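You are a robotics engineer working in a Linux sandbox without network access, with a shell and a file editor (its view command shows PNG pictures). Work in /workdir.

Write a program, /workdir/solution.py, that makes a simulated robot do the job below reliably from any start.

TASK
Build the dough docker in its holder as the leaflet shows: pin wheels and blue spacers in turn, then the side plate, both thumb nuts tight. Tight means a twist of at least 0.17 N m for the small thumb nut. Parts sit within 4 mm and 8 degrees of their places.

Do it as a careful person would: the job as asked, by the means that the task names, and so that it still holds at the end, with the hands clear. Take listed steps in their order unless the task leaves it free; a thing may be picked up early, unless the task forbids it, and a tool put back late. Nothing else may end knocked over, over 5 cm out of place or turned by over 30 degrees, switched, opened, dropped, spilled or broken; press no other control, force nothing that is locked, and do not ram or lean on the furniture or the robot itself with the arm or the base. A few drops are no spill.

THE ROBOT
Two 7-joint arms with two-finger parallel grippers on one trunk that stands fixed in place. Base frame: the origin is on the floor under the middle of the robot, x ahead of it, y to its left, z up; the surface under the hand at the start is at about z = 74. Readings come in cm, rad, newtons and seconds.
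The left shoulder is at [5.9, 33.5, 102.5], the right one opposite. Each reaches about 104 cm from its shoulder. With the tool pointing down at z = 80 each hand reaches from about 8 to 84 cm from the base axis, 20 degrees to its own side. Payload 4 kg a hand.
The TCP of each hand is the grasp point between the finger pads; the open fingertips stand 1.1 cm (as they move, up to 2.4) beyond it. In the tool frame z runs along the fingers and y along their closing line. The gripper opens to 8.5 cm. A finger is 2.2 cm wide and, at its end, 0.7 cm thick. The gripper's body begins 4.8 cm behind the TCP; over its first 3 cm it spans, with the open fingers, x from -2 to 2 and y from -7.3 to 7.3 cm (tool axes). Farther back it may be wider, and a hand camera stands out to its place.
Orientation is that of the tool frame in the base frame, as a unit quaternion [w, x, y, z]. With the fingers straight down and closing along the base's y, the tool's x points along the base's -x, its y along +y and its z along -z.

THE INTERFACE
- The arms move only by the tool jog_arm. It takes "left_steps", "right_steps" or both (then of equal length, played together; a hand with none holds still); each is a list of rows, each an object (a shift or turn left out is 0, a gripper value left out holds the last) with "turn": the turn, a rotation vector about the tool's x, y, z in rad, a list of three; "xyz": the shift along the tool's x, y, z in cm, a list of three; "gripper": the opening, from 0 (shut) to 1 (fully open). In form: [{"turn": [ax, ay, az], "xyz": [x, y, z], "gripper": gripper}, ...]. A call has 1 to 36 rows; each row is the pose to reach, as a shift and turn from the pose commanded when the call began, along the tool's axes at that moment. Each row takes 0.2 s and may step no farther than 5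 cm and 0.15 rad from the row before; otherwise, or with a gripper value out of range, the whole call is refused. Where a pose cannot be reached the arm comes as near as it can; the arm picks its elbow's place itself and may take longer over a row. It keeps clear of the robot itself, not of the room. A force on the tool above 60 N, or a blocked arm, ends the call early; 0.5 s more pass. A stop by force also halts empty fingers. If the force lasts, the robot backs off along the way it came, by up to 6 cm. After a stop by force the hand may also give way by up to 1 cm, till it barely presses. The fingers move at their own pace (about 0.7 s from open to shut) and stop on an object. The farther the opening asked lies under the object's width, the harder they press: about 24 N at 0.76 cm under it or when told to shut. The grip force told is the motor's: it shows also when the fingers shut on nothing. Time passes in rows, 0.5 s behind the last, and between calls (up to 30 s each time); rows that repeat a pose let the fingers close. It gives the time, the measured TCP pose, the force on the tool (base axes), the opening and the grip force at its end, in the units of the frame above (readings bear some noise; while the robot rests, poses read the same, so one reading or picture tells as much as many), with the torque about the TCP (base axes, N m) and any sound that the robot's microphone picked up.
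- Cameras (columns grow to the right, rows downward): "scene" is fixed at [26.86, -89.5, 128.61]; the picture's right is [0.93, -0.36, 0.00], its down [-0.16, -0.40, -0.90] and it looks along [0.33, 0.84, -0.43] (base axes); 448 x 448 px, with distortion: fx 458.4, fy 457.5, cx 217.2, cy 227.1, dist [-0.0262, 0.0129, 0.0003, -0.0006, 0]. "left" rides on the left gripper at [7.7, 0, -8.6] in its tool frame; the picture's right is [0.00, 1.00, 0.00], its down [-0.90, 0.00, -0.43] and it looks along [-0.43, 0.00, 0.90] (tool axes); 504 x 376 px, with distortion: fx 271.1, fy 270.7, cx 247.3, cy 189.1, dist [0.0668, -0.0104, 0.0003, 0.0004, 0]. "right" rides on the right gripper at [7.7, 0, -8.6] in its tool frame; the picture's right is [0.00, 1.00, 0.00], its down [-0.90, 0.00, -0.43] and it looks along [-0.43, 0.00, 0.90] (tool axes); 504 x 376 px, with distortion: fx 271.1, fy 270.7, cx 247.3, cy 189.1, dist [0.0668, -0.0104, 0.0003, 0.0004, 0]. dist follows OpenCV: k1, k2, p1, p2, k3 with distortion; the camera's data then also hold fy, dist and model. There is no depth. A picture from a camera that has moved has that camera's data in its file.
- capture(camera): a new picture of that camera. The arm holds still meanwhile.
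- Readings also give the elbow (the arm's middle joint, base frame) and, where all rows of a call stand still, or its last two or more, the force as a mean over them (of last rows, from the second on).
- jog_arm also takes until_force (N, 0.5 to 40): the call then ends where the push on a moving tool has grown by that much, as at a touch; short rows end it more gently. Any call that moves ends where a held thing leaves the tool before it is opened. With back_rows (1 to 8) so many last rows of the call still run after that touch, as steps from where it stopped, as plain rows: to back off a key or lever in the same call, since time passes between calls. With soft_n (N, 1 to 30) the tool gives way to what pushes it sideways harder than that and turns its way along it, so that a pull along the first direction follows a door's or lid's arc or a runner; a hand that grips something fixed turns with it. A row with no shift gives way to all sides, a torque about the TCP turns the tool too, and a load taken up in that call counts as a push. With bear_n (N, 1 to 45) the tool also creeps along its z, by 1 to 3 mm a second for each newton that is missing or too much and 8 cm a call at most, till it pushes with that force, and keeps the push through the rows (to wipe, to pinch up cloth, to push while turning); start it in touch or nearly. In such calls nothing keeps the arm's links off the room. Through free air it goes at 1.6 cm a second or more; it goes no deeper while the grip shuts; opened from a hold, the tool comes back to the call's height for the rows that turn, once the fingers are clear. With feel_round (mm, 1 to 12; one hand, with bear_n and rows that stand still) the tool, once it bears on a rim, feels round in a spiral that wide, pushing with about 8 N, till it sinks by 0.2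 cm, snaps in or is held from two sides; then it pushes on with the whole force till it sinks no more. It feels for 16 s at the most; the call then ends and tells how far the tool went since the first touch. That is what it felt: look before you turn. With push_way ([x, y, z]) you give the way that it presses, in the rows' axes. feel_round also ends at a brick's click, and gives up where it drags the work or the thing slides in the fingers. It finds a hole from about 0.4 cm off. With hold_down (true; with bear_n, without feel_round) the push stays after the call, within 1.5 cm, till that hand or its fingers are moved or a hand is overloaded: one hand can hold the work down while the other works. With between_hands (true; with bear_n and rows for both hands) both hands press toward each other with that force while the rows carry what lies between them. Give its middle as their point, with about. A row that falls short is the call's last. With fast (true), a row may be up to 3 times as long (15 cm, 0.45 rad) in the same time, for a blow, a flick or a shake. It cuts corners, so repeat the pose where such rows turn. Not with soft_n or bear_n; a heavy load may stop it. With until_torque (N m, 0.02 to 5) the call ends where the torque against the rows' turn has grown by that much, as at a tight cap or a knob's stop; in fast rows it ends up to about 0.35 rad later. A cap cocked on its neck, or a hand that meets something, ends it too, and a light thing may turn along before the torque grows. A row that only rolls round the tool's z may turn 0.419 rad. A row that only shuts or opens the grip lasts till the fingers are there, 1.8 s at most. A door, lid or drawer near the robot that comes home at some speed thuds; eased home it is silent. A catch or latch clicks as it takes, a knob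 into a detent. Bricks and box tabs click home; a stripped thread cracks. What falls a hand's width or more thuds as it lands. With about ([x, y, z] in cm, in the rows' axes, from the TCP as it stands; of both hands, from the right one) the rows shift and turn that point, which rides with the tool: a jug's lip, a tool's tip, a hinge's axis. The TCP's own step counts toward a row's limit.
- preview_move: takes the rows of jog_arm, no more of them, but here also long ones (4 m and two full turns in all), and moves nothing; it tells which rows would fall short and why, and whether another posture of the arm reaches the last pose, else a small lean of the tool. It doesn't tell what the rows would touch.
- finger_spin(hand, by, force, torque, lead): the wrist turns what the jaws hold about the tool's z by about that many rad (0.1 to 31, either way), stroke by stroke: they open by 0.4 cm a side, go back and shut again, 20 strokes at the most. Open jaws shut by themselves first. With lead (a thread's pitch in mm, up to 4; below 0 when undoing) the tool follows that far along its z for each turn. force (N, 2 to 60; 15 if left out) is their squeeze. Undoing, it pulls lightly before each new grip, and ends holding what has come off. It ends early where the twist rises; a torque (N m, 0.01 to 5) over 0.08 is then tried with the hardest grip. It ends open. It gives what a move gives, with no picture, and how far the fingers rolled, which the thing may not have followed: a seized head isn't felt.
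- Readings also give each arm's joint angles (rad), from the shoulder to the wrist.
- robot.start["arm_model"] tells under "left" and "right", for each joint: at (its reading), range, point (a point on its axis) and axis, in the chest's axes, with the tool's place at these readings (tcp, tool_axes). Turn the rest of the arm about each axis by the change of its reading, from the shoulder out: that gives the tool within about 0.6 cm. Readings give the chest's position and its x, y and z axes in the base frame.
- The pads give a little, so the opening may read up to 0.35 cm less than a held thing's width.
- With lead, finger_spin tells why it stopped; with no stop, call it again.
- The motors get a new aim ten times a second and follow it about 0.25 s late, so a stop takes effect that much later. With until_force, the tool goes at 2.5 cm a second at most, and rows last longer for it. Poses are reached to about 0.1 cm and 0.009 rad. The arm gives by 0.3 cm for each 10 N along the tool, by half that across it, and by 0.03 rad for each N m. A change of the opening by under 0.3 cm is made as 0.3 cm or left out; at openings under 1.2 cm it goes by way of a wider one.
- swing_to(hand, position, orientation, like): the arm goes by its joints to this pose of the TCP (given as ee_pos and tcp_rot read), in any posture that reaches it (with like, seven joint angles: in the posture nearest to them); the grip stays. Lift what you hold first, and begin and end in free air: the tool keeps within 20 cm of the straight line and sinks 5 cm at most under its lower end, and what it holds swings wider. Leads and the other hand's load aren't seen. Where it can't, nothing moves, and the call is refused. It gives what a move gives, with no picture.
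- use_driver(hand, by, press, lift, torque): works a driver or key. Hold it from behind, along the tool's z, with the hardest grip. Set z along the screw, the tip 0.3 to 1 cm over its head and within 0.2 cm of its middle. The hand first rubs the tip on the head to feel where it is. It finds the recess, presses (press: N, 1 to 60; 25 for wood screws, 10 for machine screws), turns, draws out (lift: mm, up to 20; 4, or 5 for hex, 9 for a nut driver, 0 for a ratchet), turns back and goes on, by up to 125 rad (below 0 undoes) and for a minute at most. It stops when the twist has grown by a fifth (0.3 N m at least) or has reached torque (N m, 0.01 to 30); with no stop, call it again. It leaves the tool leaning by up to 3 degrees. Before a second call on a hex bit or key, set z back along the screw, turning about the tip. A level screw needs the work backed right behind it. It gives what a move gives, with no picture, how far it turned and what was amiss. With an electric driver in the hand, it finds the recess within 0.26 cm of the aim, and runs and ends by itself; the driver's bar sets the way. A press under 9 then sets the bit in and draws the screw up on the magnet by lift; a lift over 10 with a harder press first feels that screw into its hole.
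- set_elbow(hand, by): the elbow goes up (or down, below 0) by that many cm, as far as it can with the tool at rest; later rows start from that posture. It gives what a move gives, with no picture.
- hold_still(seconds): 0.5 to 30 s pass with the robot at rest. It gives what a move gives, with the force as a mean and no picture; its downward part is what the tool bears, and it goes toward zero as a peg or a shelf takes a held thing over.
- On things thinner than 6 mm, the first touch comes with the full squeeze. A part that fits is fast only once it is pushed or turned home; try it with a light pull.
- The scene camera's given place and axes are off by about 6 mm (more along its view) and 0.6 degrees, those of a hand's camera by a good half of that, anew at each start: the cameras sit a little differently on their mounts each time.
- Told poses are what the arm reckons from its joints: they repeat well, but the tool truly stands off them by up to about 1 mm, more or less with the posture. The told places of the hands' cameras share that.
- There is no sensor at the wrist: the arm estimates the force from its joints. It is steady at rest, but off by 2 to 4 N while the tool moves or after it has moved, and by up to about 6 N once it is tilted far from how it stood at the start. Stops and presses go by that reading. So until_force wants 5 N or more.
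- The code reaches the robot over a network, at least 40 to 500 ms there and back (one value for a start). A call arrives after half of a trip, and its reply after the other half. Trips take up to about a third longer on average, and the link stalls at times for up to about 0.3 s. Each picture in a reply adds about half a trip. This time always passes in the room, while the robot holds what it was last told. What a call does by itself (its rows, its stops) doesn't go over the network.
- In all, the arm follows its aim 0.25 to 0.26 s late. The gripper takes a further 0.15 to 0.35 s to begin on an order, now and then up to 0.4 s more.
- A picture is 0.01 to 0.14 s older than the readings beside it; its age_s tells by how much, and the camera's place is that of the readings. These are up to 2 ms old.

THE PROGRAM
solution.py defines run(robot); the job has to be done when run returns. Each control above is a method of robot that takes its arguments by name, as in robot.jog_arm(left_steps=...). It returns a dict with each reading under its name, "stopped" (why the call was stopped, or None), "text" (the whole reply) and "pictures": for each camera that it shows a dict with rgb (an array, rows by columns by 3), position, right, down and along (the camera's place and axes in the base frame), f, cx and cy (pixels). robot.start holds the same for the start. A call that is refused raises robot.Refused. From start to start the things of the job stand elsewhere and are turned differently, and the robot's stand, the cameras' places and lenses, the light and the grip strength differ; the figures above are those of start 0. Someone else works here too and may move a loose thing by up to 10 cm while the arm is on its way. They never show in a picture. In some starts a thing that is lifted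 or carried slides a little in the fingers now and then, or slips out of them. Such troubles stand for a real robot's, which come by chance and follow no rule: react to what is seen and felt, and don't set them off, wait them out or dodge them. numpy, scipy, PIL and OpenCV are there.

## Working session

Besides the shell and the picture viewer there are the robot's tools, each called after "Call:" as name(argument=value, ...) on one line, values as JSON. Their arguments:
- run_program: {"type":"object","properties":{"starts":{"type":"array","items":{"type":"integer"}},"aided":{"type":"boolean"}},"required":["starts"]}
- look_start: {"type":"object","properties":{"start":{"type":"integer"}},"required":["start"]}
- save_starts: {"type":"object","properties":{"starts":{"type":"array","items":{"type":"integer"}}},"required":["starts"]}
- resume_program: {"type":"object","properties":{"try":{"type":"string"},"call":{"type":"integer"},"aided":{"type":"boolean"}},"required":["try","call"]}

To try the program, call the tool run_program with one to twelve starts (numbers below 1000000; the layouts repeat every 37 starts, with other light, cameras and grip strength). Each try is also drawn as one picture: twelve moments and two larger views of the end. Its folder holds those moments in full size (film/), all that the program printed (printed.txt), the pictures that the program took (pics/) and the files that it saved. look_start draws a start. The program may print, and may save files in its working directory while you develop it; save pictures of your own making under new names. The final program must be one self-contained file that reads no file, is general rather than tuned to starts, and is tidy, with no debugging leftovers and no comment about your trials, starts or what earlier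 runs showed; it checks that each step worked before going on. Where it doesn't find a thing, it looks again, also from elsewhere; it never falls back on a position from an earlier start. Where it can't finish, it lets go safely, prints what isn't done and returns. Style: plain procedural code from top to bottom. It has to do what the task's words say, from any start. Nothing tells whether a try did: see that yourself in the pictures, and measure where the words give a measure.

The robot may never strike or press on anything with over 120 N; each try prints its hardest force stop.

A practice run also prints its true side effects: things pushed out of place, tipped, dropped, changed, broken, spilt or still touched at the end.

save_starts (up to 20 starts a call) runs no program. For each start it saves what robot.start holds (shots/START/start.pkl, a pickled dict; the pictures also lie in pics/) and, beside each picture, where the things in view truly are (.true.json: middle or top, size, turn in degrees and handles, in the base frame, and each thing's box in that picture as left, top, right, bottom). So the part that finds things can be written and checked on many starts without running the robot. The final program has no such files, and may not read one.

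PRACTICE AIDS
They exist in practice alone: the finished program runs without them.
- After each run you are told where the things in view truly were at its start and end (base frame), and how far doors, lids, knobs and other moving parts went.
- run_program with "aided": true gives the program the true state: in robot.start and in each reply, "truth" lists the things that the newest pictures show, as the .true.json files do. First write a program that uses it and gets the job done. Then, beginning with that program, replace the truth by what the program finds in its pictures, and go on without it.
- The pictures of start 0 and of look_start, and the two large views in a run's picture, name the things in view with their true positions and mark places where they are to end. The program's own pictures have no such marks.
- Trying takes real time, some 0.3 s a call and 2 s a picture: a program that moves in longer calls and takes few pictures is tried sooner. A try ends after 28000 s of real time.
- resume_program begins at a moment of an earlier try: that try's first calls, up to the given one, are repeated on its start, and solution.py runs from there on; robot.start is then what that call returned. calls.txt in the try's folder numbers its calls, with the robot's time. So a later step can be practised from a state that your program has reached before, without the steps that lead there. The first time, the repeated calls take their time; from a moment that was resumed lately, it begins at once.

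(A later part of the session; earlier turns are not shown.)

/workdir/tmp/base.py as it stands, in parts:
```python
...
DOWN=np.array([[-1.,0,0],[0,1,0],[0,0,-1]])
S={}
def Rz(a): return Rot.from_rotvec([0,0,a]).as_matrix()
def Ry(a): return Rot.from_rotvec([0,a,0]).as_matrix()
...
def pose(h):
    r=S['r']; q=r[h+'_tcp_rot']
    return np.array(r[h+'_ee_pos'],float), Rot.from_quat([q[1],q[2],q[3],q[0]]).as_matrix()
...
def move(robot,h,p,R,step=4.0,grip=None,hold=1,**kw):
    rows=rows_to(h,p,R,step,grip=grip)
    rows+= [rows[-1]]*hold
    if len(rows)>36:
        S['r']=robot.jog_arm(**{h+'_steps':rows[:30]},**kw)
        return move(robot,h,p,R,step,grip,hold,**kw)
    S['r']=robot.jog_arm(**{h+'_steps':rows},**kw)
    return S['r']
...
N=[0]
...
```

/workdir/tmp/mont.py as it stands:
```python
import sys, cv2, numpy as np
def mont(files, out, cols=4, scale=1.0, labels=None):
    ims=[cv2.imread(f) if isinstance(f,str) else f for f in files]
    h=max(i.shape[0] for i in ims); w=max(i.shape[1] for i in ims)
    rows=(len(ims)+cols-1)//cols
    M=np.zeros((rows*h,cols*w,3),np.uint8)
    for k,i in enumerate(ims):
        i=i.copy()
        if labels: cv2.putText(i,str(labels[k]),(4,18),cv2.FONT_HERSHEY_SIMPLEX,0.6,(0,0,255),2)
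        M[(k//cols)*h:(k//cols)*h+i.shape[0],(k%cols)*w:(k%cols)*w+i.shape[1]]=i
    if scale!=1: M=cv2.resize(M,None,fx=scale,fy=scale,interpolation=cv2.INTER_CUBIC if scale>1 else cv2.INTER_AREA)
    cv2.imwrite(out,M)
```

View /workdir/tmp/m0.png

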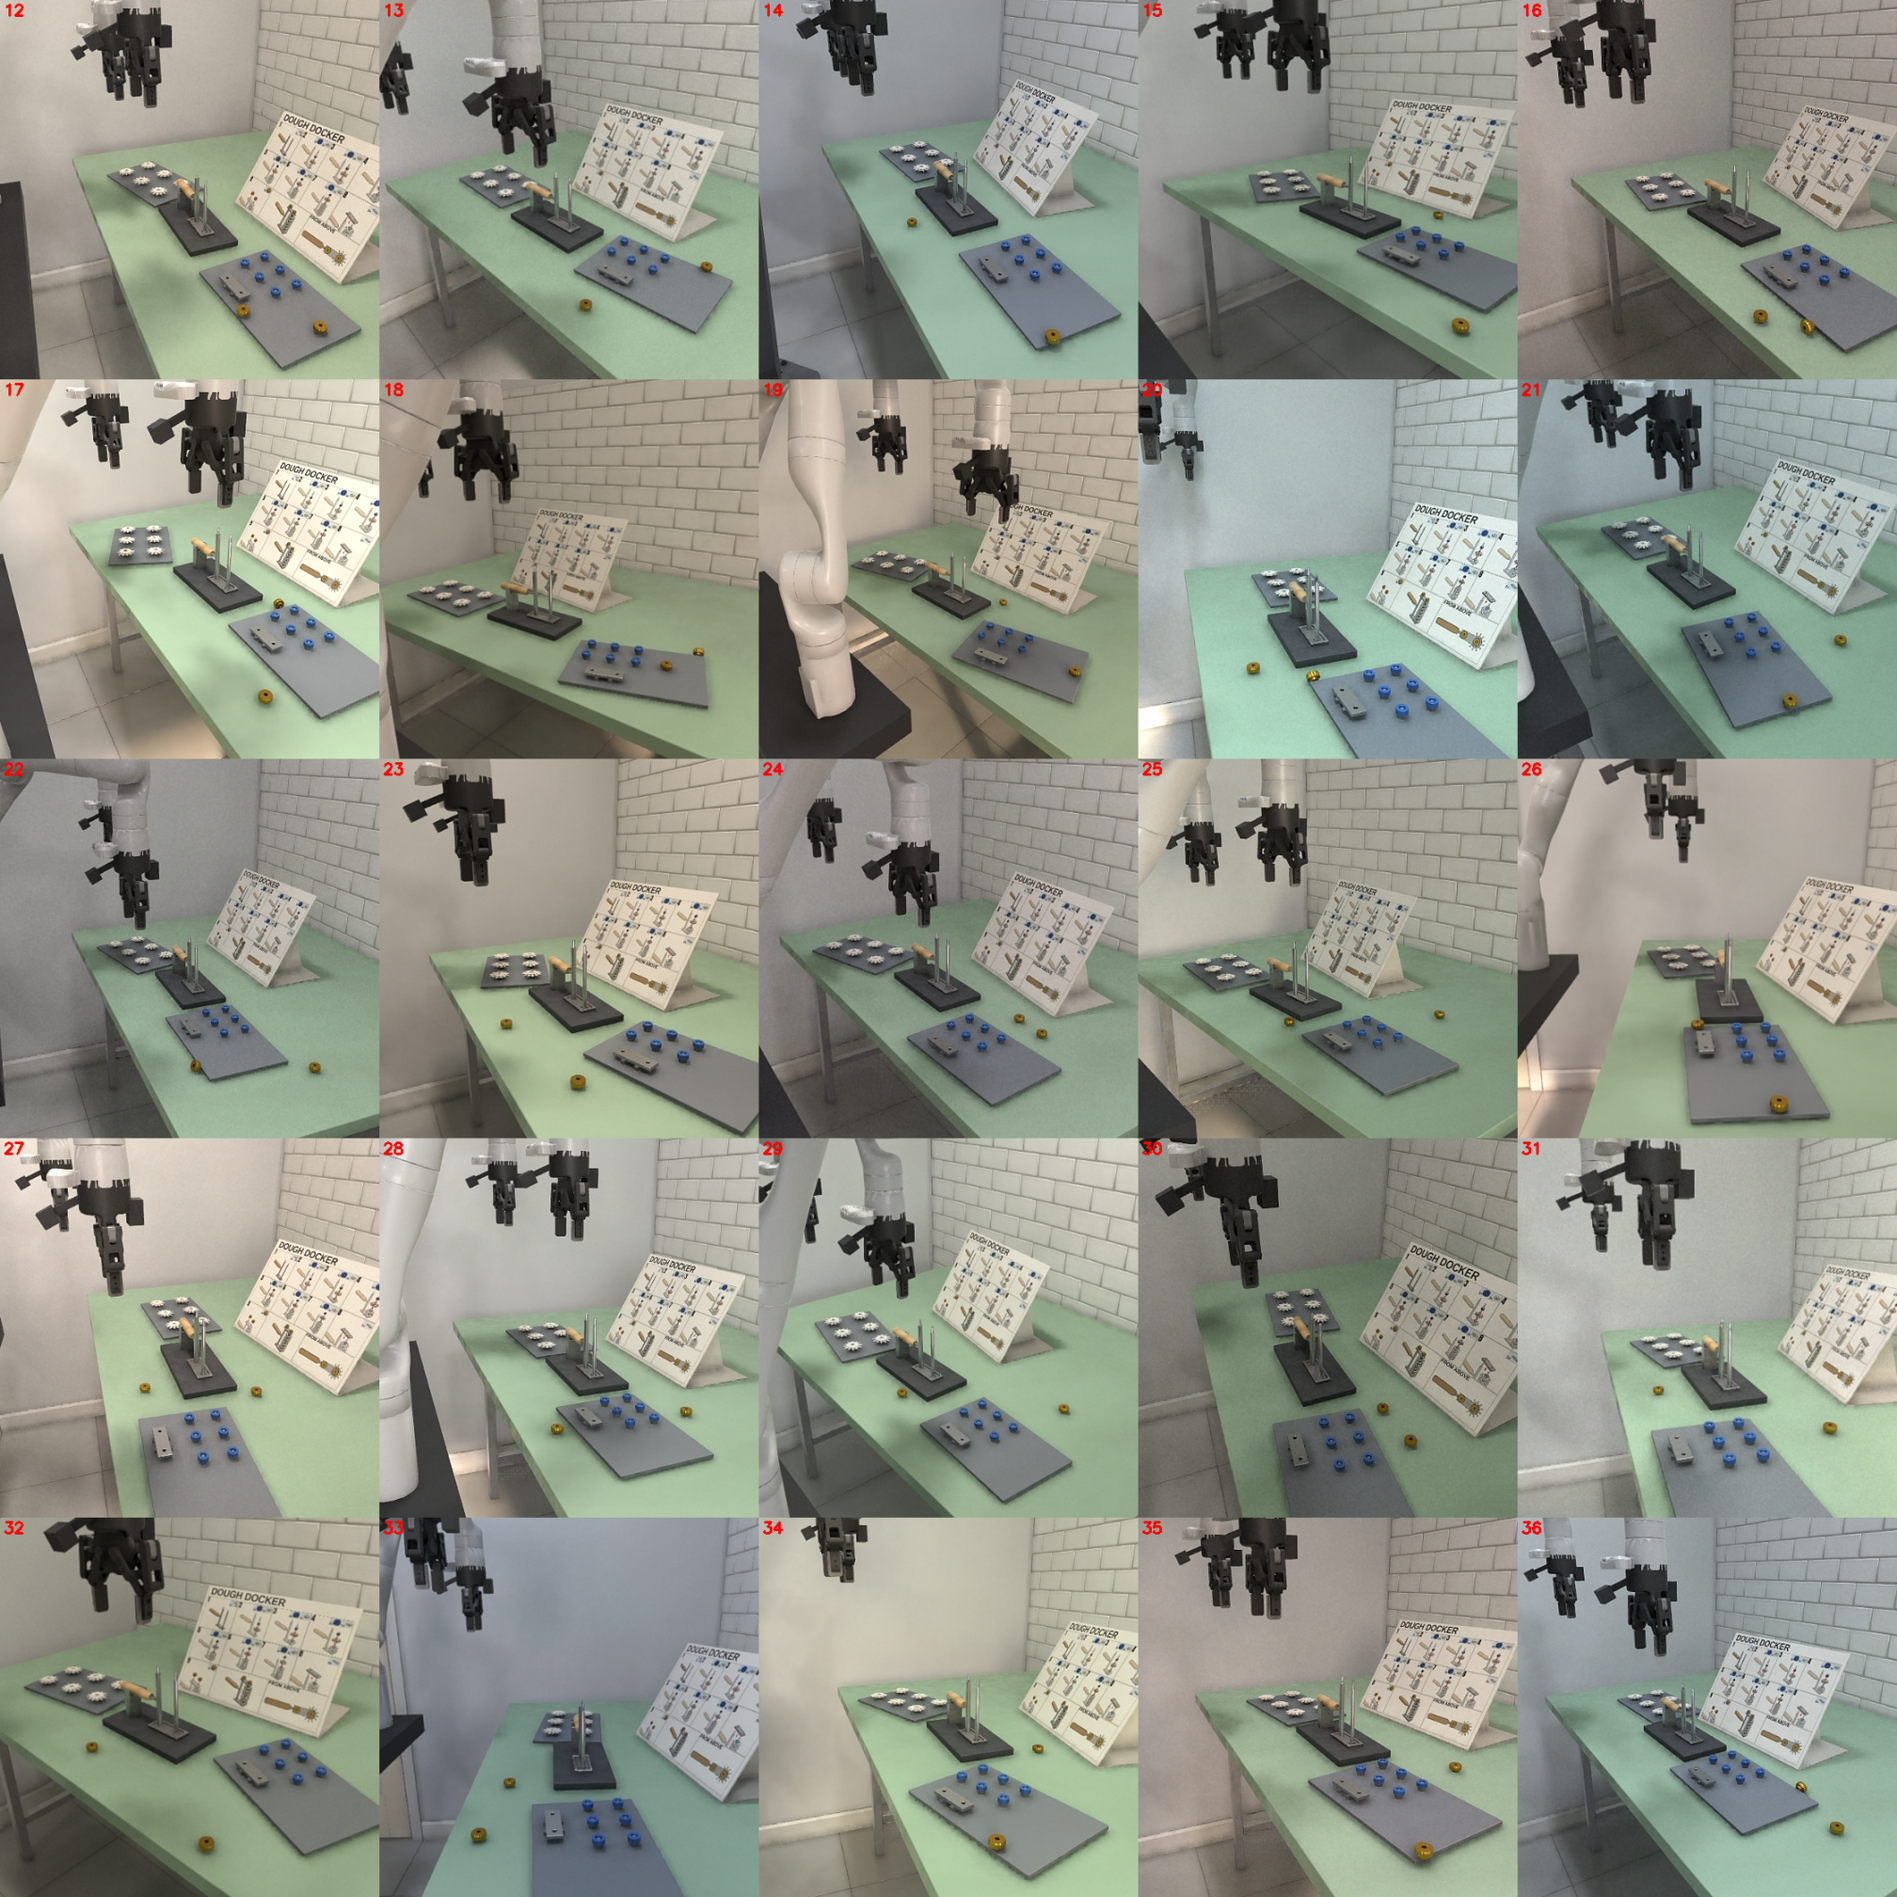

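```bash
cd /workdir; python3 - <<'EOF'
import json,pickle,numpy as np
np.set_printoptions(precision=3,suppress=True,linewidth=200)
for s in range(12):
    st=pickle.load(open(f'/workdir/shots/{s}/start.pkl','rb'))
    for h in ['left','right']:
        p=st['pictures'][h]; m=st['arm_model'][h]
        R=np.array(m['tool_axes']).T
        print(s,h,R.T@(p['position']-np.array(st[h+'_ee_pos'])),R.T@p['right'],R.T@p['along'],p['f'],p['cx'],p['cy'],p['dist'],np.array(st[h+'_joint angles']))
EOF
python3 -c "
import sys; sys.path.insert(0,'tmp')
from mont import *
mont([f'shots/{i}/pics/000_right.png' for i in range(1,21)],'tmp/m0.png',5,0.75,list(range(1,21)))
"
```

```text
0 left [ 7.666 -0.117 -8.615] [0.001 1.    0.001] [-0.431  0.     0.902] 271.1 247.3 189.1 [ 0.067 -0.01   0.     0.     0.   ] [-0.265  0.457 -0.799  1.414  0.326  1.408  2.604]
0 right [ 7.653 -0.019 -8.678] [0.001 1.    0.001] [-0.431 -0.     0.902] 271.1 247.3 189.1 [ 0.067 -0.01   0.     0.     0.   ] [-0.019  0.258 -0.595  1.292  0.145  1.634  2.59 ]
1 left [ 7.797 -0.04  -8.613] [-0.001  1.    -0.   ] [-0.43  -0.     0.903] 271.1 247.3 189.1 [ 0.067 -0.01   0.     0.     0.   ] [ 0.241  0.363 -0.435  1.302  0.15   1.508  2.482]
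1 right [ 7.714  0.026 -8.685] [-0.001  1.    -0.   ] [-0.43  -0.     0.903] 271.1 247.3 189.1 [ 0.067 -0.01   0.     0.     0.   ] [-0.841  0.546 -1.513  1.443  0.546  1.649  2.527]
2 left [ 7.676  0.09  -8.614] [0.001 1.    0.001] [-0.429 -0.001  0.903] 271.1 247.3 189.1 [ 0.067 -0.01   0.     0.     0.   ] [-0.213  0.213 -0.728  1.363  0.141  1.618  2.644]
2 right [ 7.679 -0.027 -8.671] [0.001 1.    0.002] [-0.429 -0.001  0.903] 271.1 247.3 189.1 [ 0.067 -0.01   0.     0.     0.   ] [-0.335  0.375 -0.771  1.393  0.26   1.475  2.716]
3 left [ 7.798  0.083 -8.622] [-0.  1.  0.] [-0.431 -0.     0.902] 271.1 247.3 189.1 [ 0.067 -0.01   0.     0.     0.   ] [ 0.12   0.332 -0.529  1.347  0.166  1.506  2.505]
3 right [ 7.68   0.021 -8.678] [-0.  1. -0.] [-0.431 -0.     0.902] 271.1 247.3 189.1 [ 0.067 -0.01   0.     0.     0.   ] [-0.433  0.323 -1.07   1.562  0.286  1.426  2.485]
4 left [ 7.551 -0.001 -8.639] [0.001 1.    0.001] [-0.43  -0.     0.903] 271.1 247.3 189.1 [ 0.067 -0.01   0.     0.     0.   ] [-0.686  0.103  0.075  1.719 -0.007  1.321 -2.379]
4 right [ 7.671 -0.036 -8.678] [0.001 1.    0.001] [-0.429 -0.001  0.903] 271.1 247.3 189.1 [ 0.067 -0.01   0.     0.     0.   ] [-0.112  0.325 -0.78   1.403  0.225  1.504  2.485]
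5 left [ 7.599  0.101 -8.631] [-0.  1. -0.] [-0.429 -0.     0.904] 271.1 247.3 189.1 [ 0.067 -0.01   0.     0.     0.   ] [ 0.054  0.307 -0.588  1.272  0.169  1.611  2.527]
5 right [ 7.667 -0.028 -8.692] [0. 1. 0.] [-0.429  0.     0.903] 271.1 247.3 189.1 [ 0.067 -0.01   0.     0.     0.   ] [-0.806  0.475 -1.695  1.429  0.48   1.751  2.332]
6 left [ 7.585 -0.094 -8.635] [0. 1. 0.] [-0.43  -0.     0.903] 271.1 247.3 189.1 [ 0.067 -0.01   0.     0.     0.   ] [-0.653  0.497 -1.269  1.433  0.473  1.552  2.553]
6 right [ 7.704 -0.024 -8.655] [0. 1. 0.] [-0.43  -0.     0.903] 271.1 247.3 189.1 [ 0.067 -0.01   0.     0.     0.   ] [-0.415  0.314 -1.082  1.426  0.276  1.562  2.492]
7 left [ 7.587  0.038 -8.612] [0.001 1.    0.002] [-0.431 -0.001  0.902] 271.1 247.3 189.1 [ 0.067 -0.01   0.     0.     0.   ] [-0.283  0.431  0.466  1.407 -0.194  1.349 -2.388]
7 right [ 7.646 -0.033 -8.662] [0.001 1.    0.002] [-0.431 -0.002  0.902] 271.1 247.3 189.1 [ 0.067 -0.01   0.     0.     0.   ] [-0.668  0.524 -1.321  1.433  0.504  1.566  2.524]
8 left [ 7.704  0.071 -8.607] [-0.     1.     0.001] [-0.43  -0.001  0.903] 271.1 247.3 189.1 [ 0.067 -0.01   0.     0.     0.   ] [ 0.326  0.398 -0.361  1.309  0.136  1.459  2.461]
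8 right [ 7.676  0.007 -8.636] [-0.     1.     0.001] [-0.43  -0.001  0.903] 271.1 247.3 189.1 [ 0.067 -0.01   0.     0.     0.   ] [-0.913  0.55  -1.599  1.41   0.553  1.723  2.545]
9 left [ 7.667 -0.142 -8.624] [ 0.001  1.    -0.001] [-0.432  0.001  0.902] 271.1 247.3 189.1 [ 0.067 -0.01   0.     0.     0.   ] [ 0.241  0.374 -0.429  1.381  0.155  1.421  2.475]
9 right [ 7.716 -0.01  -8.662] [0.001 1.    0.   ] [-0.432  0.     0.902] 271.1 247.3 189.1 [ 0.067 -0.01   0.     0.     0.   ] [ 2.135 -0.705  1.351  1.632  0.689  1.663  2.37 ]
10 left [ 7.702  0.132 -8.626] [-0.  1. -0.] [-0.43  -0.     0.903] 271.1 247.3 189.1 [ 0.067 -0.01   0.     0.     0.   ] [ 0.456  0.66  -0.234  0.824  0.145  1.67   2.513]
10 right [ 7.68   0.002 -8.689] [-0.  1. -0.] [-0.43   0.     0.903] 271.1 247.3 189.1 [ 0.067 -0.01   0.     0.     0.   ] [ 2.159 -0.496  1.274  1.51   0.483  1.765  2.32 ]
11 left [ 7.581  0.085 -8.627] [ 0.  1. -0.] [-0.431  0.     0.903] 271.1 247.3 189.1 [ 0.067 -0.01   0.     0.     0.   ] [ 0.613  0.461 -0.04   0.908  0.021  1.772  2.499]
11 right [ 7.672 -0.005 -8.628] [0. 1. 0.] [-0.43   0.     0.903] 271.1 247.3 189.1 [ 0.067 -0.01   0.     0.     0.   ] [-0.754  0.564 -1.471  1.424  0.562  1.642  2.489]
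```

View /workdir/tmp/m0.png

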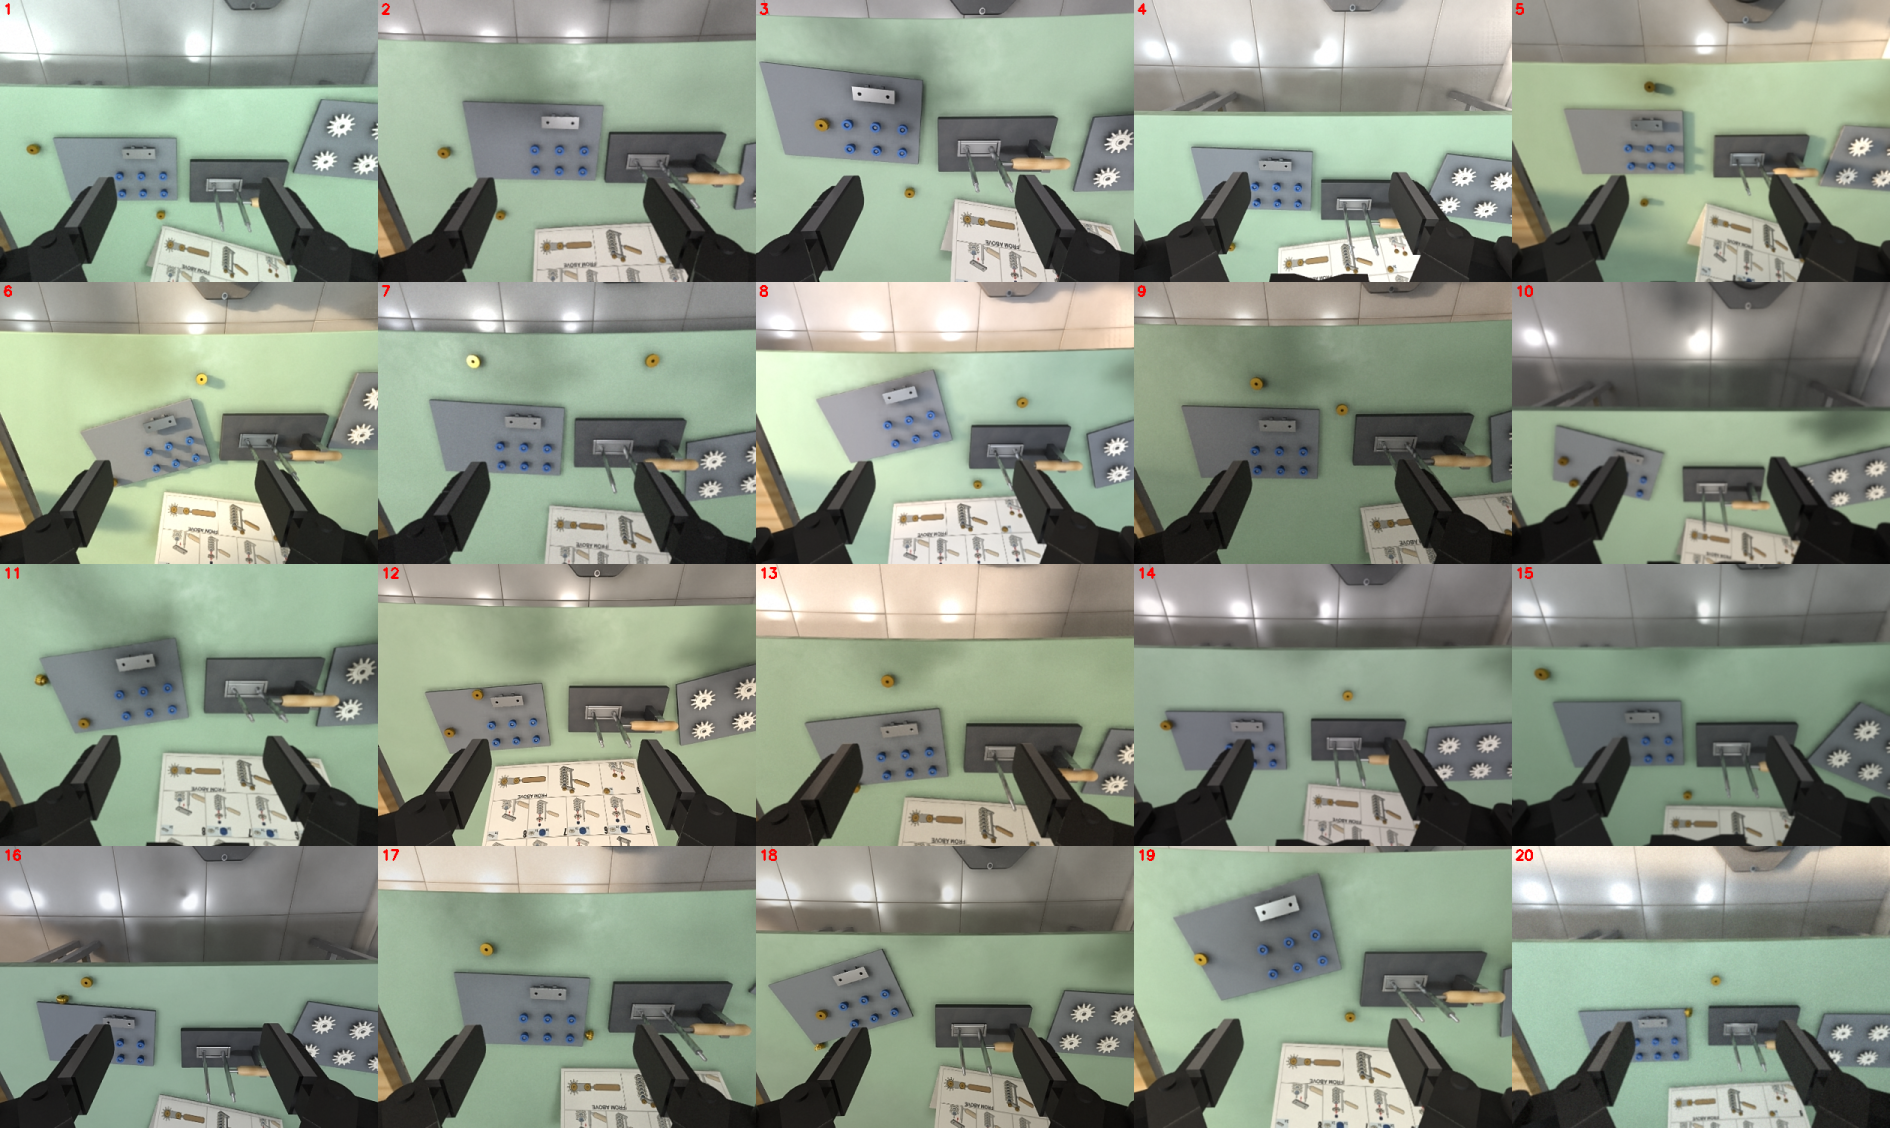

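```bash
cd /workdir; cat > tmp/kin.py <<'EOF'
import numpy as np, pickle, glob
from scipy.spatial.transform import Rotation as Rot
np.set_printoptions(precision=4,suppress=True,linewidth=200)
def fk(m,q):
    R=np.eye(3); t=np.zeros(3)
    for a,p,q0,qq in zip(m['axis'],m['point'],m['at'],q):
        a=np.array(a)/np.linalg.norm(a); p=np.array(p)
        Rj=Rot.from_rotvec(a*(qq-q0)).as_matrix()
        t=t+R@(p-Rj@p); R=R@Rj
    return R@np.array(m['tcp'])+t, R@np.array(m['tool_axes']).T
if __name__=='__main__':
    st=pickle.load(open('shots/0/start.pkl','rb'))
    for f in sorted(glob.glob('runs/003_start0/snap*.pkl')):
        r=pickle.load(open(f,'rb'))
        h=list(r['pictures'])[0]; p=r['pictures'][h]
        if h+'_ee_pos' not in r: print(f,r.keys()); continue
        q=r[h+'_tcp_rot']; R=Rot.from_quat([q[1],q[2],q[3],q[0]]).as_matrix()
        P,RR=fk(st['arm_model'][h],r[h+'_joint angles'])
        print(f[-16:],R.T@(p['position']-r[h+'_ee_pos']),R.T@p['right'],P+[0,0,102.48]-r[h+'_ee_pos'],Rot.from_matrix(R.T@RR).as_rotvec())
    for s in (0,4,9,10):
      st=pickle.load(open(f'shots/{s}/start.pkl','rb'))
      for h in ('left','right'):
        m=st['arm_model'][h]; P,R=fk(m,np.zeros(7)); print(s,h,P,R.ravel())
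EOF
python3 tmp/kin.py
```

```text
runs/003_start0/snap001_leaf.pkl dict_keys(['stopped', 'text', 'taken', 'truth', 'pictures'])
runs/003_start0/snap002_leaf.pkl dict_keys(['stopped', 'text', 'taken', 'truth', 'pictures'])
runs/003_start0/snap003_leaf.pkl dict_keys(['stopped', 'text', 'taken', 'truth', 'pictures'])
runs/003_start0/snap004_rod.pkl dict_keys(['stopped', 'text', 'taken', 'truth', 'pictures'])
runs/003_start0/snap005_rodside.pkl dict_keys(['stopped', 'text', 'taken', 'truth', 'pictures'])
runs/003_start0/snap006_plate.pkl dict_keys(['stopped', 'text', 'taken', 'truth', 'pictures'])
runs/003_start0/snap007_spacer.pkl dict_keys(['stopped', 'text', 'taken', 'truth', 'pictures'])
runs/003_start0/snap008_nut.pkl dict_keys(['stopped', 'text', 'taken', 'truth', 'pictures'])
runs/003_start0/snap009_nut.pkl dict_keys(['stopped', 'text', 'taken', 'truth', 'pictures'])
runs/003_start0/snap010_wheel.pkl dict_keys(['stopped', 'text', 'taken', 'truth', 'pictures'])
runs/003_start0/snap011_wheel.pkl dict_keys(['stopped', 'text', 'taken', 'truth', 'pictures'])
0 left [  6.0127  32.8715 104.457 ] [-1.     -0.0001  0.0002  0.0001 -1.     -0.0001  0.0002 -0.0001  1.    ]
0 right [  6.0093 -32.8688 104.4558] [-1. -0.  0.  0. -1.  0.  0.  0.  1.]
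4 left [  5.9999  32.8679 104.4564] [-1.      0.0001 -0.     -0.0001 -1.      0.0001 -0.      0.0001  1.    ]
4 right [  6.0131 -32.8639 104.4654] [-1.      0.      0.0001 -0.     -1.      0.0001  0.0001  0.0001  1.    ]
9 left [  5.997   32.8706 104.4588] [-1.     -0.0002 -0.      0.0002 -1.     -0.0001 -0.     -0.0001  1.    ]
9 right [  6.0211 -32.8776 104.4571] [-1.      0.0002 -0.     -0.0002 -1.     -0.0001 -0.     -0.0001  1.    ]
10 left [  6.0038  32.8738 104.4587] [-1.     -0.0001  0.0001  0.0001 -1.     -0.      0.0001 -0.      1.    ]
10 right [  6.0005 -32.8723 104.4612] [-1.      0.     -0.0002 -0.     -1.     -0.     -0.0002 -0.      1.    ]
```

```bash
cd /workdir; df -h . /tmp; cat >> tmp/base.py <<'EOF'
def shot(robot,h,tag=''):
    last=dict(S['r'])
    r=robot.capture(camera=h)
    N[0]+=1
    last.pop('pictures',None)
    pickle.dump({'r':last,'p':r['pictures'][h],'h':h,'truth':r.get('truth')},open(f'snap{N[0]:03d}_{tag}.pkl','wb'))
    return r['pictures'][h]
def HR(head,tilt):
    "camera on the forward/top side; fingers point down and toward heading"
    return Rz(head)@Ry(-tilt)@Rz(np.pi)@DOWN
def turn_to(robot,h,p,R,sign):
    p0,R0=pose(h)
    move(robot,h,p0,R0@Rz(sign*1.6))
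    return move(robot,h,p,R)
def show(r,h):
    print(r['time'],r['stopped'],r[h+'_ee_pos'],r[h+'_tcp_rot'],'F',r[h+'_contact_force'],'M',r[h+'_moment'],'w',r[h+'_width'],r[h+'_finger_force'],r[h+'_joint angles'],[ (k,v) for k,v in r.items() if not k.startswith(('left','right','chest','text','time','truth','pictures','stopped'))])
EOF
cat tmp/base.py > solution.py; cat >> solution.py <<'EOF'
def run(robot):
    S['r']=robot.start
    h='right'
    # gripper seen by the other hand
    move(robot,'left',[50,18,105],DOWN)
    move(robot,'left',[50,18,105],Rz(-np.pi/2)@DOWN)
    r=move(robot,'left',[50,12,108],Rz(-np.pi/2)@Ry(-1.1)@DOWN); show(r,'left')
    r=move(robot,h,[50,-10,100],DOWN); show(r,h)
    shot(robot,'left','gripside')
    r=move(robot,h,[50,-10,100],Rz(-np.pi/2)@DOWN); show(r,h)
    shot(robot,'left','gripfront'); shot(robot,h,'fing')
    for g in (0.62,0.24,0.0):
        r=move(robot,h,[50,-10,100],Rz(-np.pi/2)@DOWN,grip=g,hold=6); show(r,h)
        shot(robot,'left','gripfront'); shot(robot,h,'fing')
    r=move(robot,h,[50,-10,100],HR(0,0),grip=1); show(r,h)
    shot(robot,'left','gripside')
    move(robot,'left',[50,25,105],Rz(-np.pi/2)@DOWN)
    # spacers from several yaws
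    for yaw in (0,np.pi/2,np.pi,np.pi/2,0,-np.pi/2):
        r=move(robot,h,[54,-22,84],HR(yaw,0)); show(r,h); shot(robot,h,'spacers')
    for t in (0.3,0.6,0.9):
        r=move(robot,h,[50,-22.6,81],HR(0,t)); show(r,h); shot(robot,h,'spacers')
    r=move(robot,h,[50,-22.6,96],HR(0,0.6))
    for p in ([58.5,-4,96],[58.5,-4,93],[54,-4,93],[58.5,-9,93],[58.5,1,93],[58.5,-1.4,94]):
        r=move(robot,h,p,HR(0,0.6)); show(r,h); shot(robot,h,'rod')
    r=move(robot,h,[45,-4,94],HR(0,0.6))
    r=move(robot,h,[52,-1.4,86],HR(0,1.3)); show(r,h); shot(robot,h,'rod')
    r=move(robot,h,[45,-25,100],HR(0,0.6))
    h='left'
    for yaw in (np.pi/2,0):
        r=move(robot,h,[58,30,84],HR(yaw,0)); show(r,h); shot(robot,h,'wheels')
    for t in (0.3,0.6,0.9):
        r=move(robot,h,[55,25,80.5],HR(0,t)); show(r,h); shot(robot,h,'wheels')
    r=move(robot,h,[50,25,81],HR(0,1.2)); show(r,h); shot(robot,h,'wheels')
EOF
```

```text
Filesystem      Size  Used Avail Use% Mounted on
/dev/vda        252G  1.5G   80G   2% /
/dev/vda        252G  1.5G   80G   2% /
```

Call:
run_program(starts=[0], aided=true)

```text
start 0: the program ran to its end; ended at 93 s after 67 calls; force stops 0; side effects: none; picture: runs/004_start0/film.png
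truly, at the start (base frame, cm): pin wheel middle [52.5, 43.7, 76.3], turned -79.0 degrees; spacer ring middle [55.6, -16.0, 76.2], turned -77.0 degrees; pin wheel middle [54.2, 34.4, 76.3], turned -72.0 degrees; spacer ring middle [56.8, -21.3, 76.2], turned -77.0 degrees; pin wheel middle [56.0, 25.1, 76.3], turned -65.0 degrees; spacer ring middle [58.1, -26.7, 76.2], turned -77.0 degrees; pin wheel middle [61.3, 45.4, 76.3], turned -58.0 degrees; spacer ring middle [50.2, -17.2, 76.2], turned -77.0 degrees; pin wheel middle [63.1, 36.1, 76.3], turned -51.0 degrees; spacer ring middle [51.5, -22.6, 76.2], turned -77.0 degrees; pin wheel middle [64.8, 26.8, 76.3], turned -44.0 degrees; spacer ring middle [52.7, -27.9, 76.2], turned -77.0 degrees; side plate middle [45.1, -24.0, 76.1], turned -77.0 degrees; small thumb nut middle [51.8, -39.9, 75.7], turned 9.0 degrees; small thumb nut middle [73.8, -43.5, 74.7], turned -22.0 degrees; docker frame middle [59.5, 4.3, 83.2], turned -90.0 degrees
truly, at the end (base frame, cm): pin wheel middle [52.5, 43.7, 76.3], turned -79.0 degrees; spacer ring middle [55.6, -16.0, 76.2], turned -77.0 degrees; pin wheel middle [54.2, 34.4, 76.3], turned -72.0 degrees; spacer ring middle [56.8, -21.3, 76.2], turned -77.0 degrees; pin wheel middle [56.0, 25.1, 76.3], turned -65.0 degrees; spacer ring middle [58.1, -26.7, 76.2], turned -77.0 degrees; spacer ring middle [50.2, -17.2, 76.2], turned -77.0 degrees; pin wheel middle [63.1, 36.1, 76.3], turned -51.0 degrees; spacer ring middle [51.5, -22.6, 76.2], turned -77.0 degrees; pin wheel middle [64.8, 26.8, 76.3], turned -44.0 degrees; spacer ring middle [52.7, -27.9, 76.2], turned -77.0 degrees; side plate middle [45.1, -24.0, 76.1], turned -77.0 degrees; small thumb nut middle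 [51.8, -39.9, 75.7], turned 9.0 degrees; small thumb nut middle [73.8, -43.5, 74.7], turned -22.0 degrees; parts board middle [52.2, -28.0, 75.2], turned -77.0 degrees; docker frame middle [59.5, 4.3, 83.2], turned -90.0 degrees
0.0, 0.295] F [-0.2, 0.0, 0.1] M [-0.15, -0.16, 0.03] w 8.52 0.0 [0.641, 0.599, 0.36, 2.395, -0.066, -0.38, -0.33] []
62.3 None [50.19, -22.53, 80.98] [0.001, 0.911, -0.002, 0.412] F [-0.7, 1.0, 1.4] M [-0.25, 0.27, -0.03] w 8.52 0.1 [-0.335, 1.646, -1.508, 2.531, -0.724, -2.049, 1.141] []
66.8 None [58.54, -4.02, 95.99] [0.001, 0.955, -0.004, 0.297] F [-1.4, 0.5, -0.8] M [-0.18, -0.24, -0.04] w 8.52 0.0 [-0.019, 1.183, -1.677, 1.67, -1.363, -1.689, 1.504] []
68.5 None [58.49, -4.01, 93.05] [-0.002, 0.956, -0.001, 0.294] F [0.2, -0.1, 0.8] M [-0.22, 0.02, 0.15] w 8.52 0.0 [-0.026, 1.218, -1.637, 1.709, -1.335, -1.649, 1.471] []
70.3 None [54.04, -4.01, 93.0] [0.003, 0.955, 0.001, 0.297] F [0.3, -0.5, -0.4] M [-0.14, -0.03, 0.06] w 8.52 0.0 [0.002, 1.203, -1.66, 1.824, -1.365, -1.717, 1.344] []
72.1 None [58.45, -9.01, 92.88] [-0.002, 0.956, 0.003, 0.294] F [-0.1, 0.1, -1.1] M [-0.21, -0.08, 0.11] w 8.52 0.3 [-0.157, 1.229, -1.684, 1.815, -1.333, -1.644, 1.496] []
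74.3 None [58.51, 0.97, 93.06] [0.002, 0.955, -0.001, 0.297] F [-0.2, 0.9, -0.4] M [-0.17, -0.09, -0.07] w 8.52 0.0 [0.106, 1.232, -1.606, 1.588, -1.311, -1.676, 1.473] []
75.9 None [58.48, -1.39, 94.06] [-0.001, 0.956, -0.002, 0.295] F [-1.2, 0.6, -1.6] M [-0.14, -0.22, -0.15] w 8.52 0.0 [0.042, 1.208, -1.63, 1.635, -1.34, -1.667, 1.482] []
80.5 None [51.96, -1.38, 85.97] [-0.001, 0.797, 0.0, 0.605] F [0.1, -0.4, 0.5] M [-0.28, 0.23, 0.24] w 8.52 0.0 [0.578, 1.189, -0.73, 2.128, -0.915, -1.866, 0.36] []
84.9 None [49.63, 15.58, 105.97] [0.172, 0.606, 0.759, -0.165] F [0.8, 2.8, -0.5] M [-0.25, -0.04, 0.12] w 8.52 0.0 [-0.304, 1.466, -2.541, 1.574, 1.374, 2.051, 3.058] []
86.3 None [49.56, 15.6, 105.84] [0.172, 0.606, 0.759, -0.165] F [0.9, 0.5, 1.4] M [0.34, 0.12, 0.13] w 8.52 0.0 [-0.305, 1.468, -2.541, 1.58, 1.374, 2.049, 3.056] []
87.7 None [49.47, 15.55, 105.72] [0.172, 0.61, 0.756, -0.166] F [-0.1, -0.7, 0.8] M [0.39, -0.2, 0.16] w 8.52 0.2 [-0.304, 1.471, -2.539, 1.581, 1.372, 2.049, 3.063] []
89.2 None [49.41, 15.59, 105.62] [0.17, 0.61, 0.757, -0.161] F [-0.9, 0.6, 0.0] M [-0.03, -0.25, 0.21] w 8.52 0.0 [-0.304, 1.468, -2.536, 1.587, 1.372, 2.053, 3.06] []
90.7 None [49.33, 15.48, 105.48] [0.174, 0.611, 0.755, -0.16] F [0.3, 1.7, 1.1] M [-0.02, -0.03, 0.09] w 8.52 0.0 [-0.305, 1.471, -2.536, 1.599, 1.375, 2.046, 3.058] []
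92.2 None [49.18, 15.56, 105.33] [0.171, 0.616, 0.754, -0.153] F [1.3, 1.9, -0.2] M [-0.02, 0.0, 0.08] w 8.52 0.0 [-0.304, 1.468, -2.529, 1.602, 1.374, 2.053, 3.061] []
```

```bash
cd /workdir; cat runs/004_start0/printed.txt | cut -c1-230 | head -20; python3 -c "
import sys,glob,pickle; sys.path.insert(0,'tmp')
from mont import *
fs=sorted(glob.glob('runs/004_start0/snap*.pkl'))
ims=[pickle.load(open(f,'rb'))['p']['rgb'][:,:,::-1] for f in fs]
mont(ims[:12],'tmp/a.png',4,1,[f[-18:-4] for f in fs[:12]])
mont(ims[14:26],'tmp/b.png',4,1,[f[-18:-4] for f in fs[14:26]])
"
```

```text
6.1 None [49.74, 15.17, 106.28] [0.175, 0.604, 0.758, -0.174] F [0.9, 1.2, -0.9] M [-0.12, 0.04, -0.06] w 8.52 0.1 [-0.295, 1.47, -2.553, 1.566, 1.379, 2.049, 3.058] []
8.1 None [49.96, -10.04, 99.95] [-0.001, 0.0, 1.0, 0.0] F [-2.1, -0.9, 0.7] M [0.03, -0.29, -0.13] w 8.52 0.0 [0.148, 0.546, -0.56, 1.361, 0.288, 1.318, 2.428] []
12.1 None [49.99, -9.96, 100.05] [0.0, 0.707, 0.707, 0.001] F [-1.1, 0.6, -0.7] M [-0.13, -0.09, 0.03] w 8.52 0.0 [0.353, 0.492, -0.206, 1.37, 0.101, 1.288, 1.007] []
15.2 None [49.99, -9.97, 100.05] [0.0, 0.707, 0.707, 0.001] F [-1.2, 0.5, -0.6] M [-0.12, -0.09, 0.04] w 5.33 0.0 [0.353, 0.492, -0.206, 1.37, 0.101, 1.288, 1.009] []
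18.3 None [50.04, -10.04, 99.97] [0.0, 0.707, 0.707, 0.001] F [0.0, 0.8, -1.0] M [-0.08, -0.04, -0.04] w 1.99 0.0 [0.351, 0.492, -0.206, 1.372, 0.101, 1.286, 1.011] []
21.4 None [50.04, -10.03, 99.99] [0.002, 0.707, 0.707, -0.003] F [1.4, -0.3, -1.9] M [-0.12, 0.3, -0.12] w 0.0 18.4 [0.356, 0.497, -0.204, 1.363, 0.106, 1.297, 1.005] []
25.8 None [50.0, -10.01, 99.97] [-0.003, 1.0, 0.002, -0.002] F [-0.6, 1.0, 0.5] M [-0.16, -0.12, -0.2] w 8.52 0.0 [0.559, 0.48, 0.134, 1.379, -0.072, 1.286, -0.415] []
29.5 None [53.96, -22.06, 84.08] [0.0, 1.0, -0.002, 0.002] F [0.4, 1.1, 0.6] M [-0.21, 0.12, -0.01] w 8.52 0.1 [0.321, 0.654, 0.157, 1.646, -0.127, 0.848, -0.115] []
33.5 None [54.0, -21.98, 84.0] [0.001, 0.706, 0.708, 0.0] F [0.8, 0.7, -1.1] M [-0.28, 0.09, -0.12] w 8.52 0.1 [0.049, 0.681, -0.279, 1.632, 0.234, 0.86, 1.152] []
37.6 None [53.98, -21.95, 84.01] [-0.001, -0.001, 1.0, 0.001] F [0.7, -0.5, 1.1] M [0.02, -0.02, -0.14] w 8.52 0.1 [-0.183, 0.775, -0.681, 1.618, 0.565, 0.956, 2.45] []
41.6 None [54.05, -22.04, 83.99] [0.001, 0.71, 0.705, -0.002] F [0.2, 0.0, -0.2] M [0.0, 0.0, -0.13] w 8.52 0.1 [0.052, 0.682, -0.271, 1.627, 0.229, 0.866, 1.148] []
45.6 None [53.96, -22.01, 84.03] [-0.002, 1.0, 0.003, -0.001] F [0.4, 0.2, -1.9] M [-0.01, 0.06, -0.26] w 8.52 0.1 [0.307, 0.656, 0.138, 1.642, -0.117, 0.852, -0.117] []
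49.6 None [54.04, -21.99, 83.93] [-0.001, -0.705, 0.709, -0.001] F [-1.4, -1.2, -1.4] M [0.08, -0.22, -0.11] w 8.52 0.1 [0.588, 0.71, 0.585, 1.653, -0.464, 0.92, -1.403] []
53.6 None [49.97, -22.61, 80.98] [-0.001, 0.989, 0.003, 0.15] F [0.9, -0.1, 0.7] M [-0.02, 0.26, -0.08] w 8.52 0.1 [0.398, 0.545, 0.152, 2.122, 0.009, 0.187, -0.281] []
55.7 None [50.01, -22.59, 81.07] [0.002, 0.956, 0.0, 0.295] F [-0.2, 0.0, 0.1] M [-0.15, -0.16, 0.03] w 8.52 0.0 [0.641, 0.599, 0.36, 2.395, -0.066, -0.38, -0.33] []
62.3 None [50.19, -22.53, 80.98] [0.001, 0.911, -0.002, 0.412] F [-0.7, 1.0, 1.4] M [-0.25, 0.27, -0.03] w 8.52 0.1 [-0.335, 1.646, -1.508, 2.531, -0.724, -2.049, 1.141] []
66.8 None [58.54, -4.02, 95.99] [0.001, 0.955, -0.004, 0.297] F [-1.4, 0.5, -0.8] M [-0.18, -0.24, -0.04] w 8.52 0.0 [-0.019, 1.183, -1.677, 1.67, -1.363, -1.689, 1.504] []
68.5 None [58.49, -4.01, 93.05] [-0.002, 0.956, -0.001, 0.294] F [0.2, -0.1, 0.8] M [-0.22, 0.02, 0.15] w 8.52 0.0 [-0.026, 1.218, -1.637, 1.709, -1.335, -1.649, 1.471] []
70.3 None [54.04, -4.01, 93.0] [0.003, 0.955, 0.001, 0.297] F [0.3, -0.5, -0.4] M [-0.14, -0.03, 0.06] w 8.52 0.0 [0.002, 1.203, -1.66, 1.824, -1.365, -1.717, 1.344] []
72.1 None [58.45, -9.01, 92.88] [-0.002, 0.956, 0.003, 0.294] F [-0.1, 0.1, -1.1] M [-0.21, -0.08, 0.11] w 8.52 0.3 [-0.157, 1.229, -1.684, 1.815, -1.333, -1.644, 1.496] []
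```

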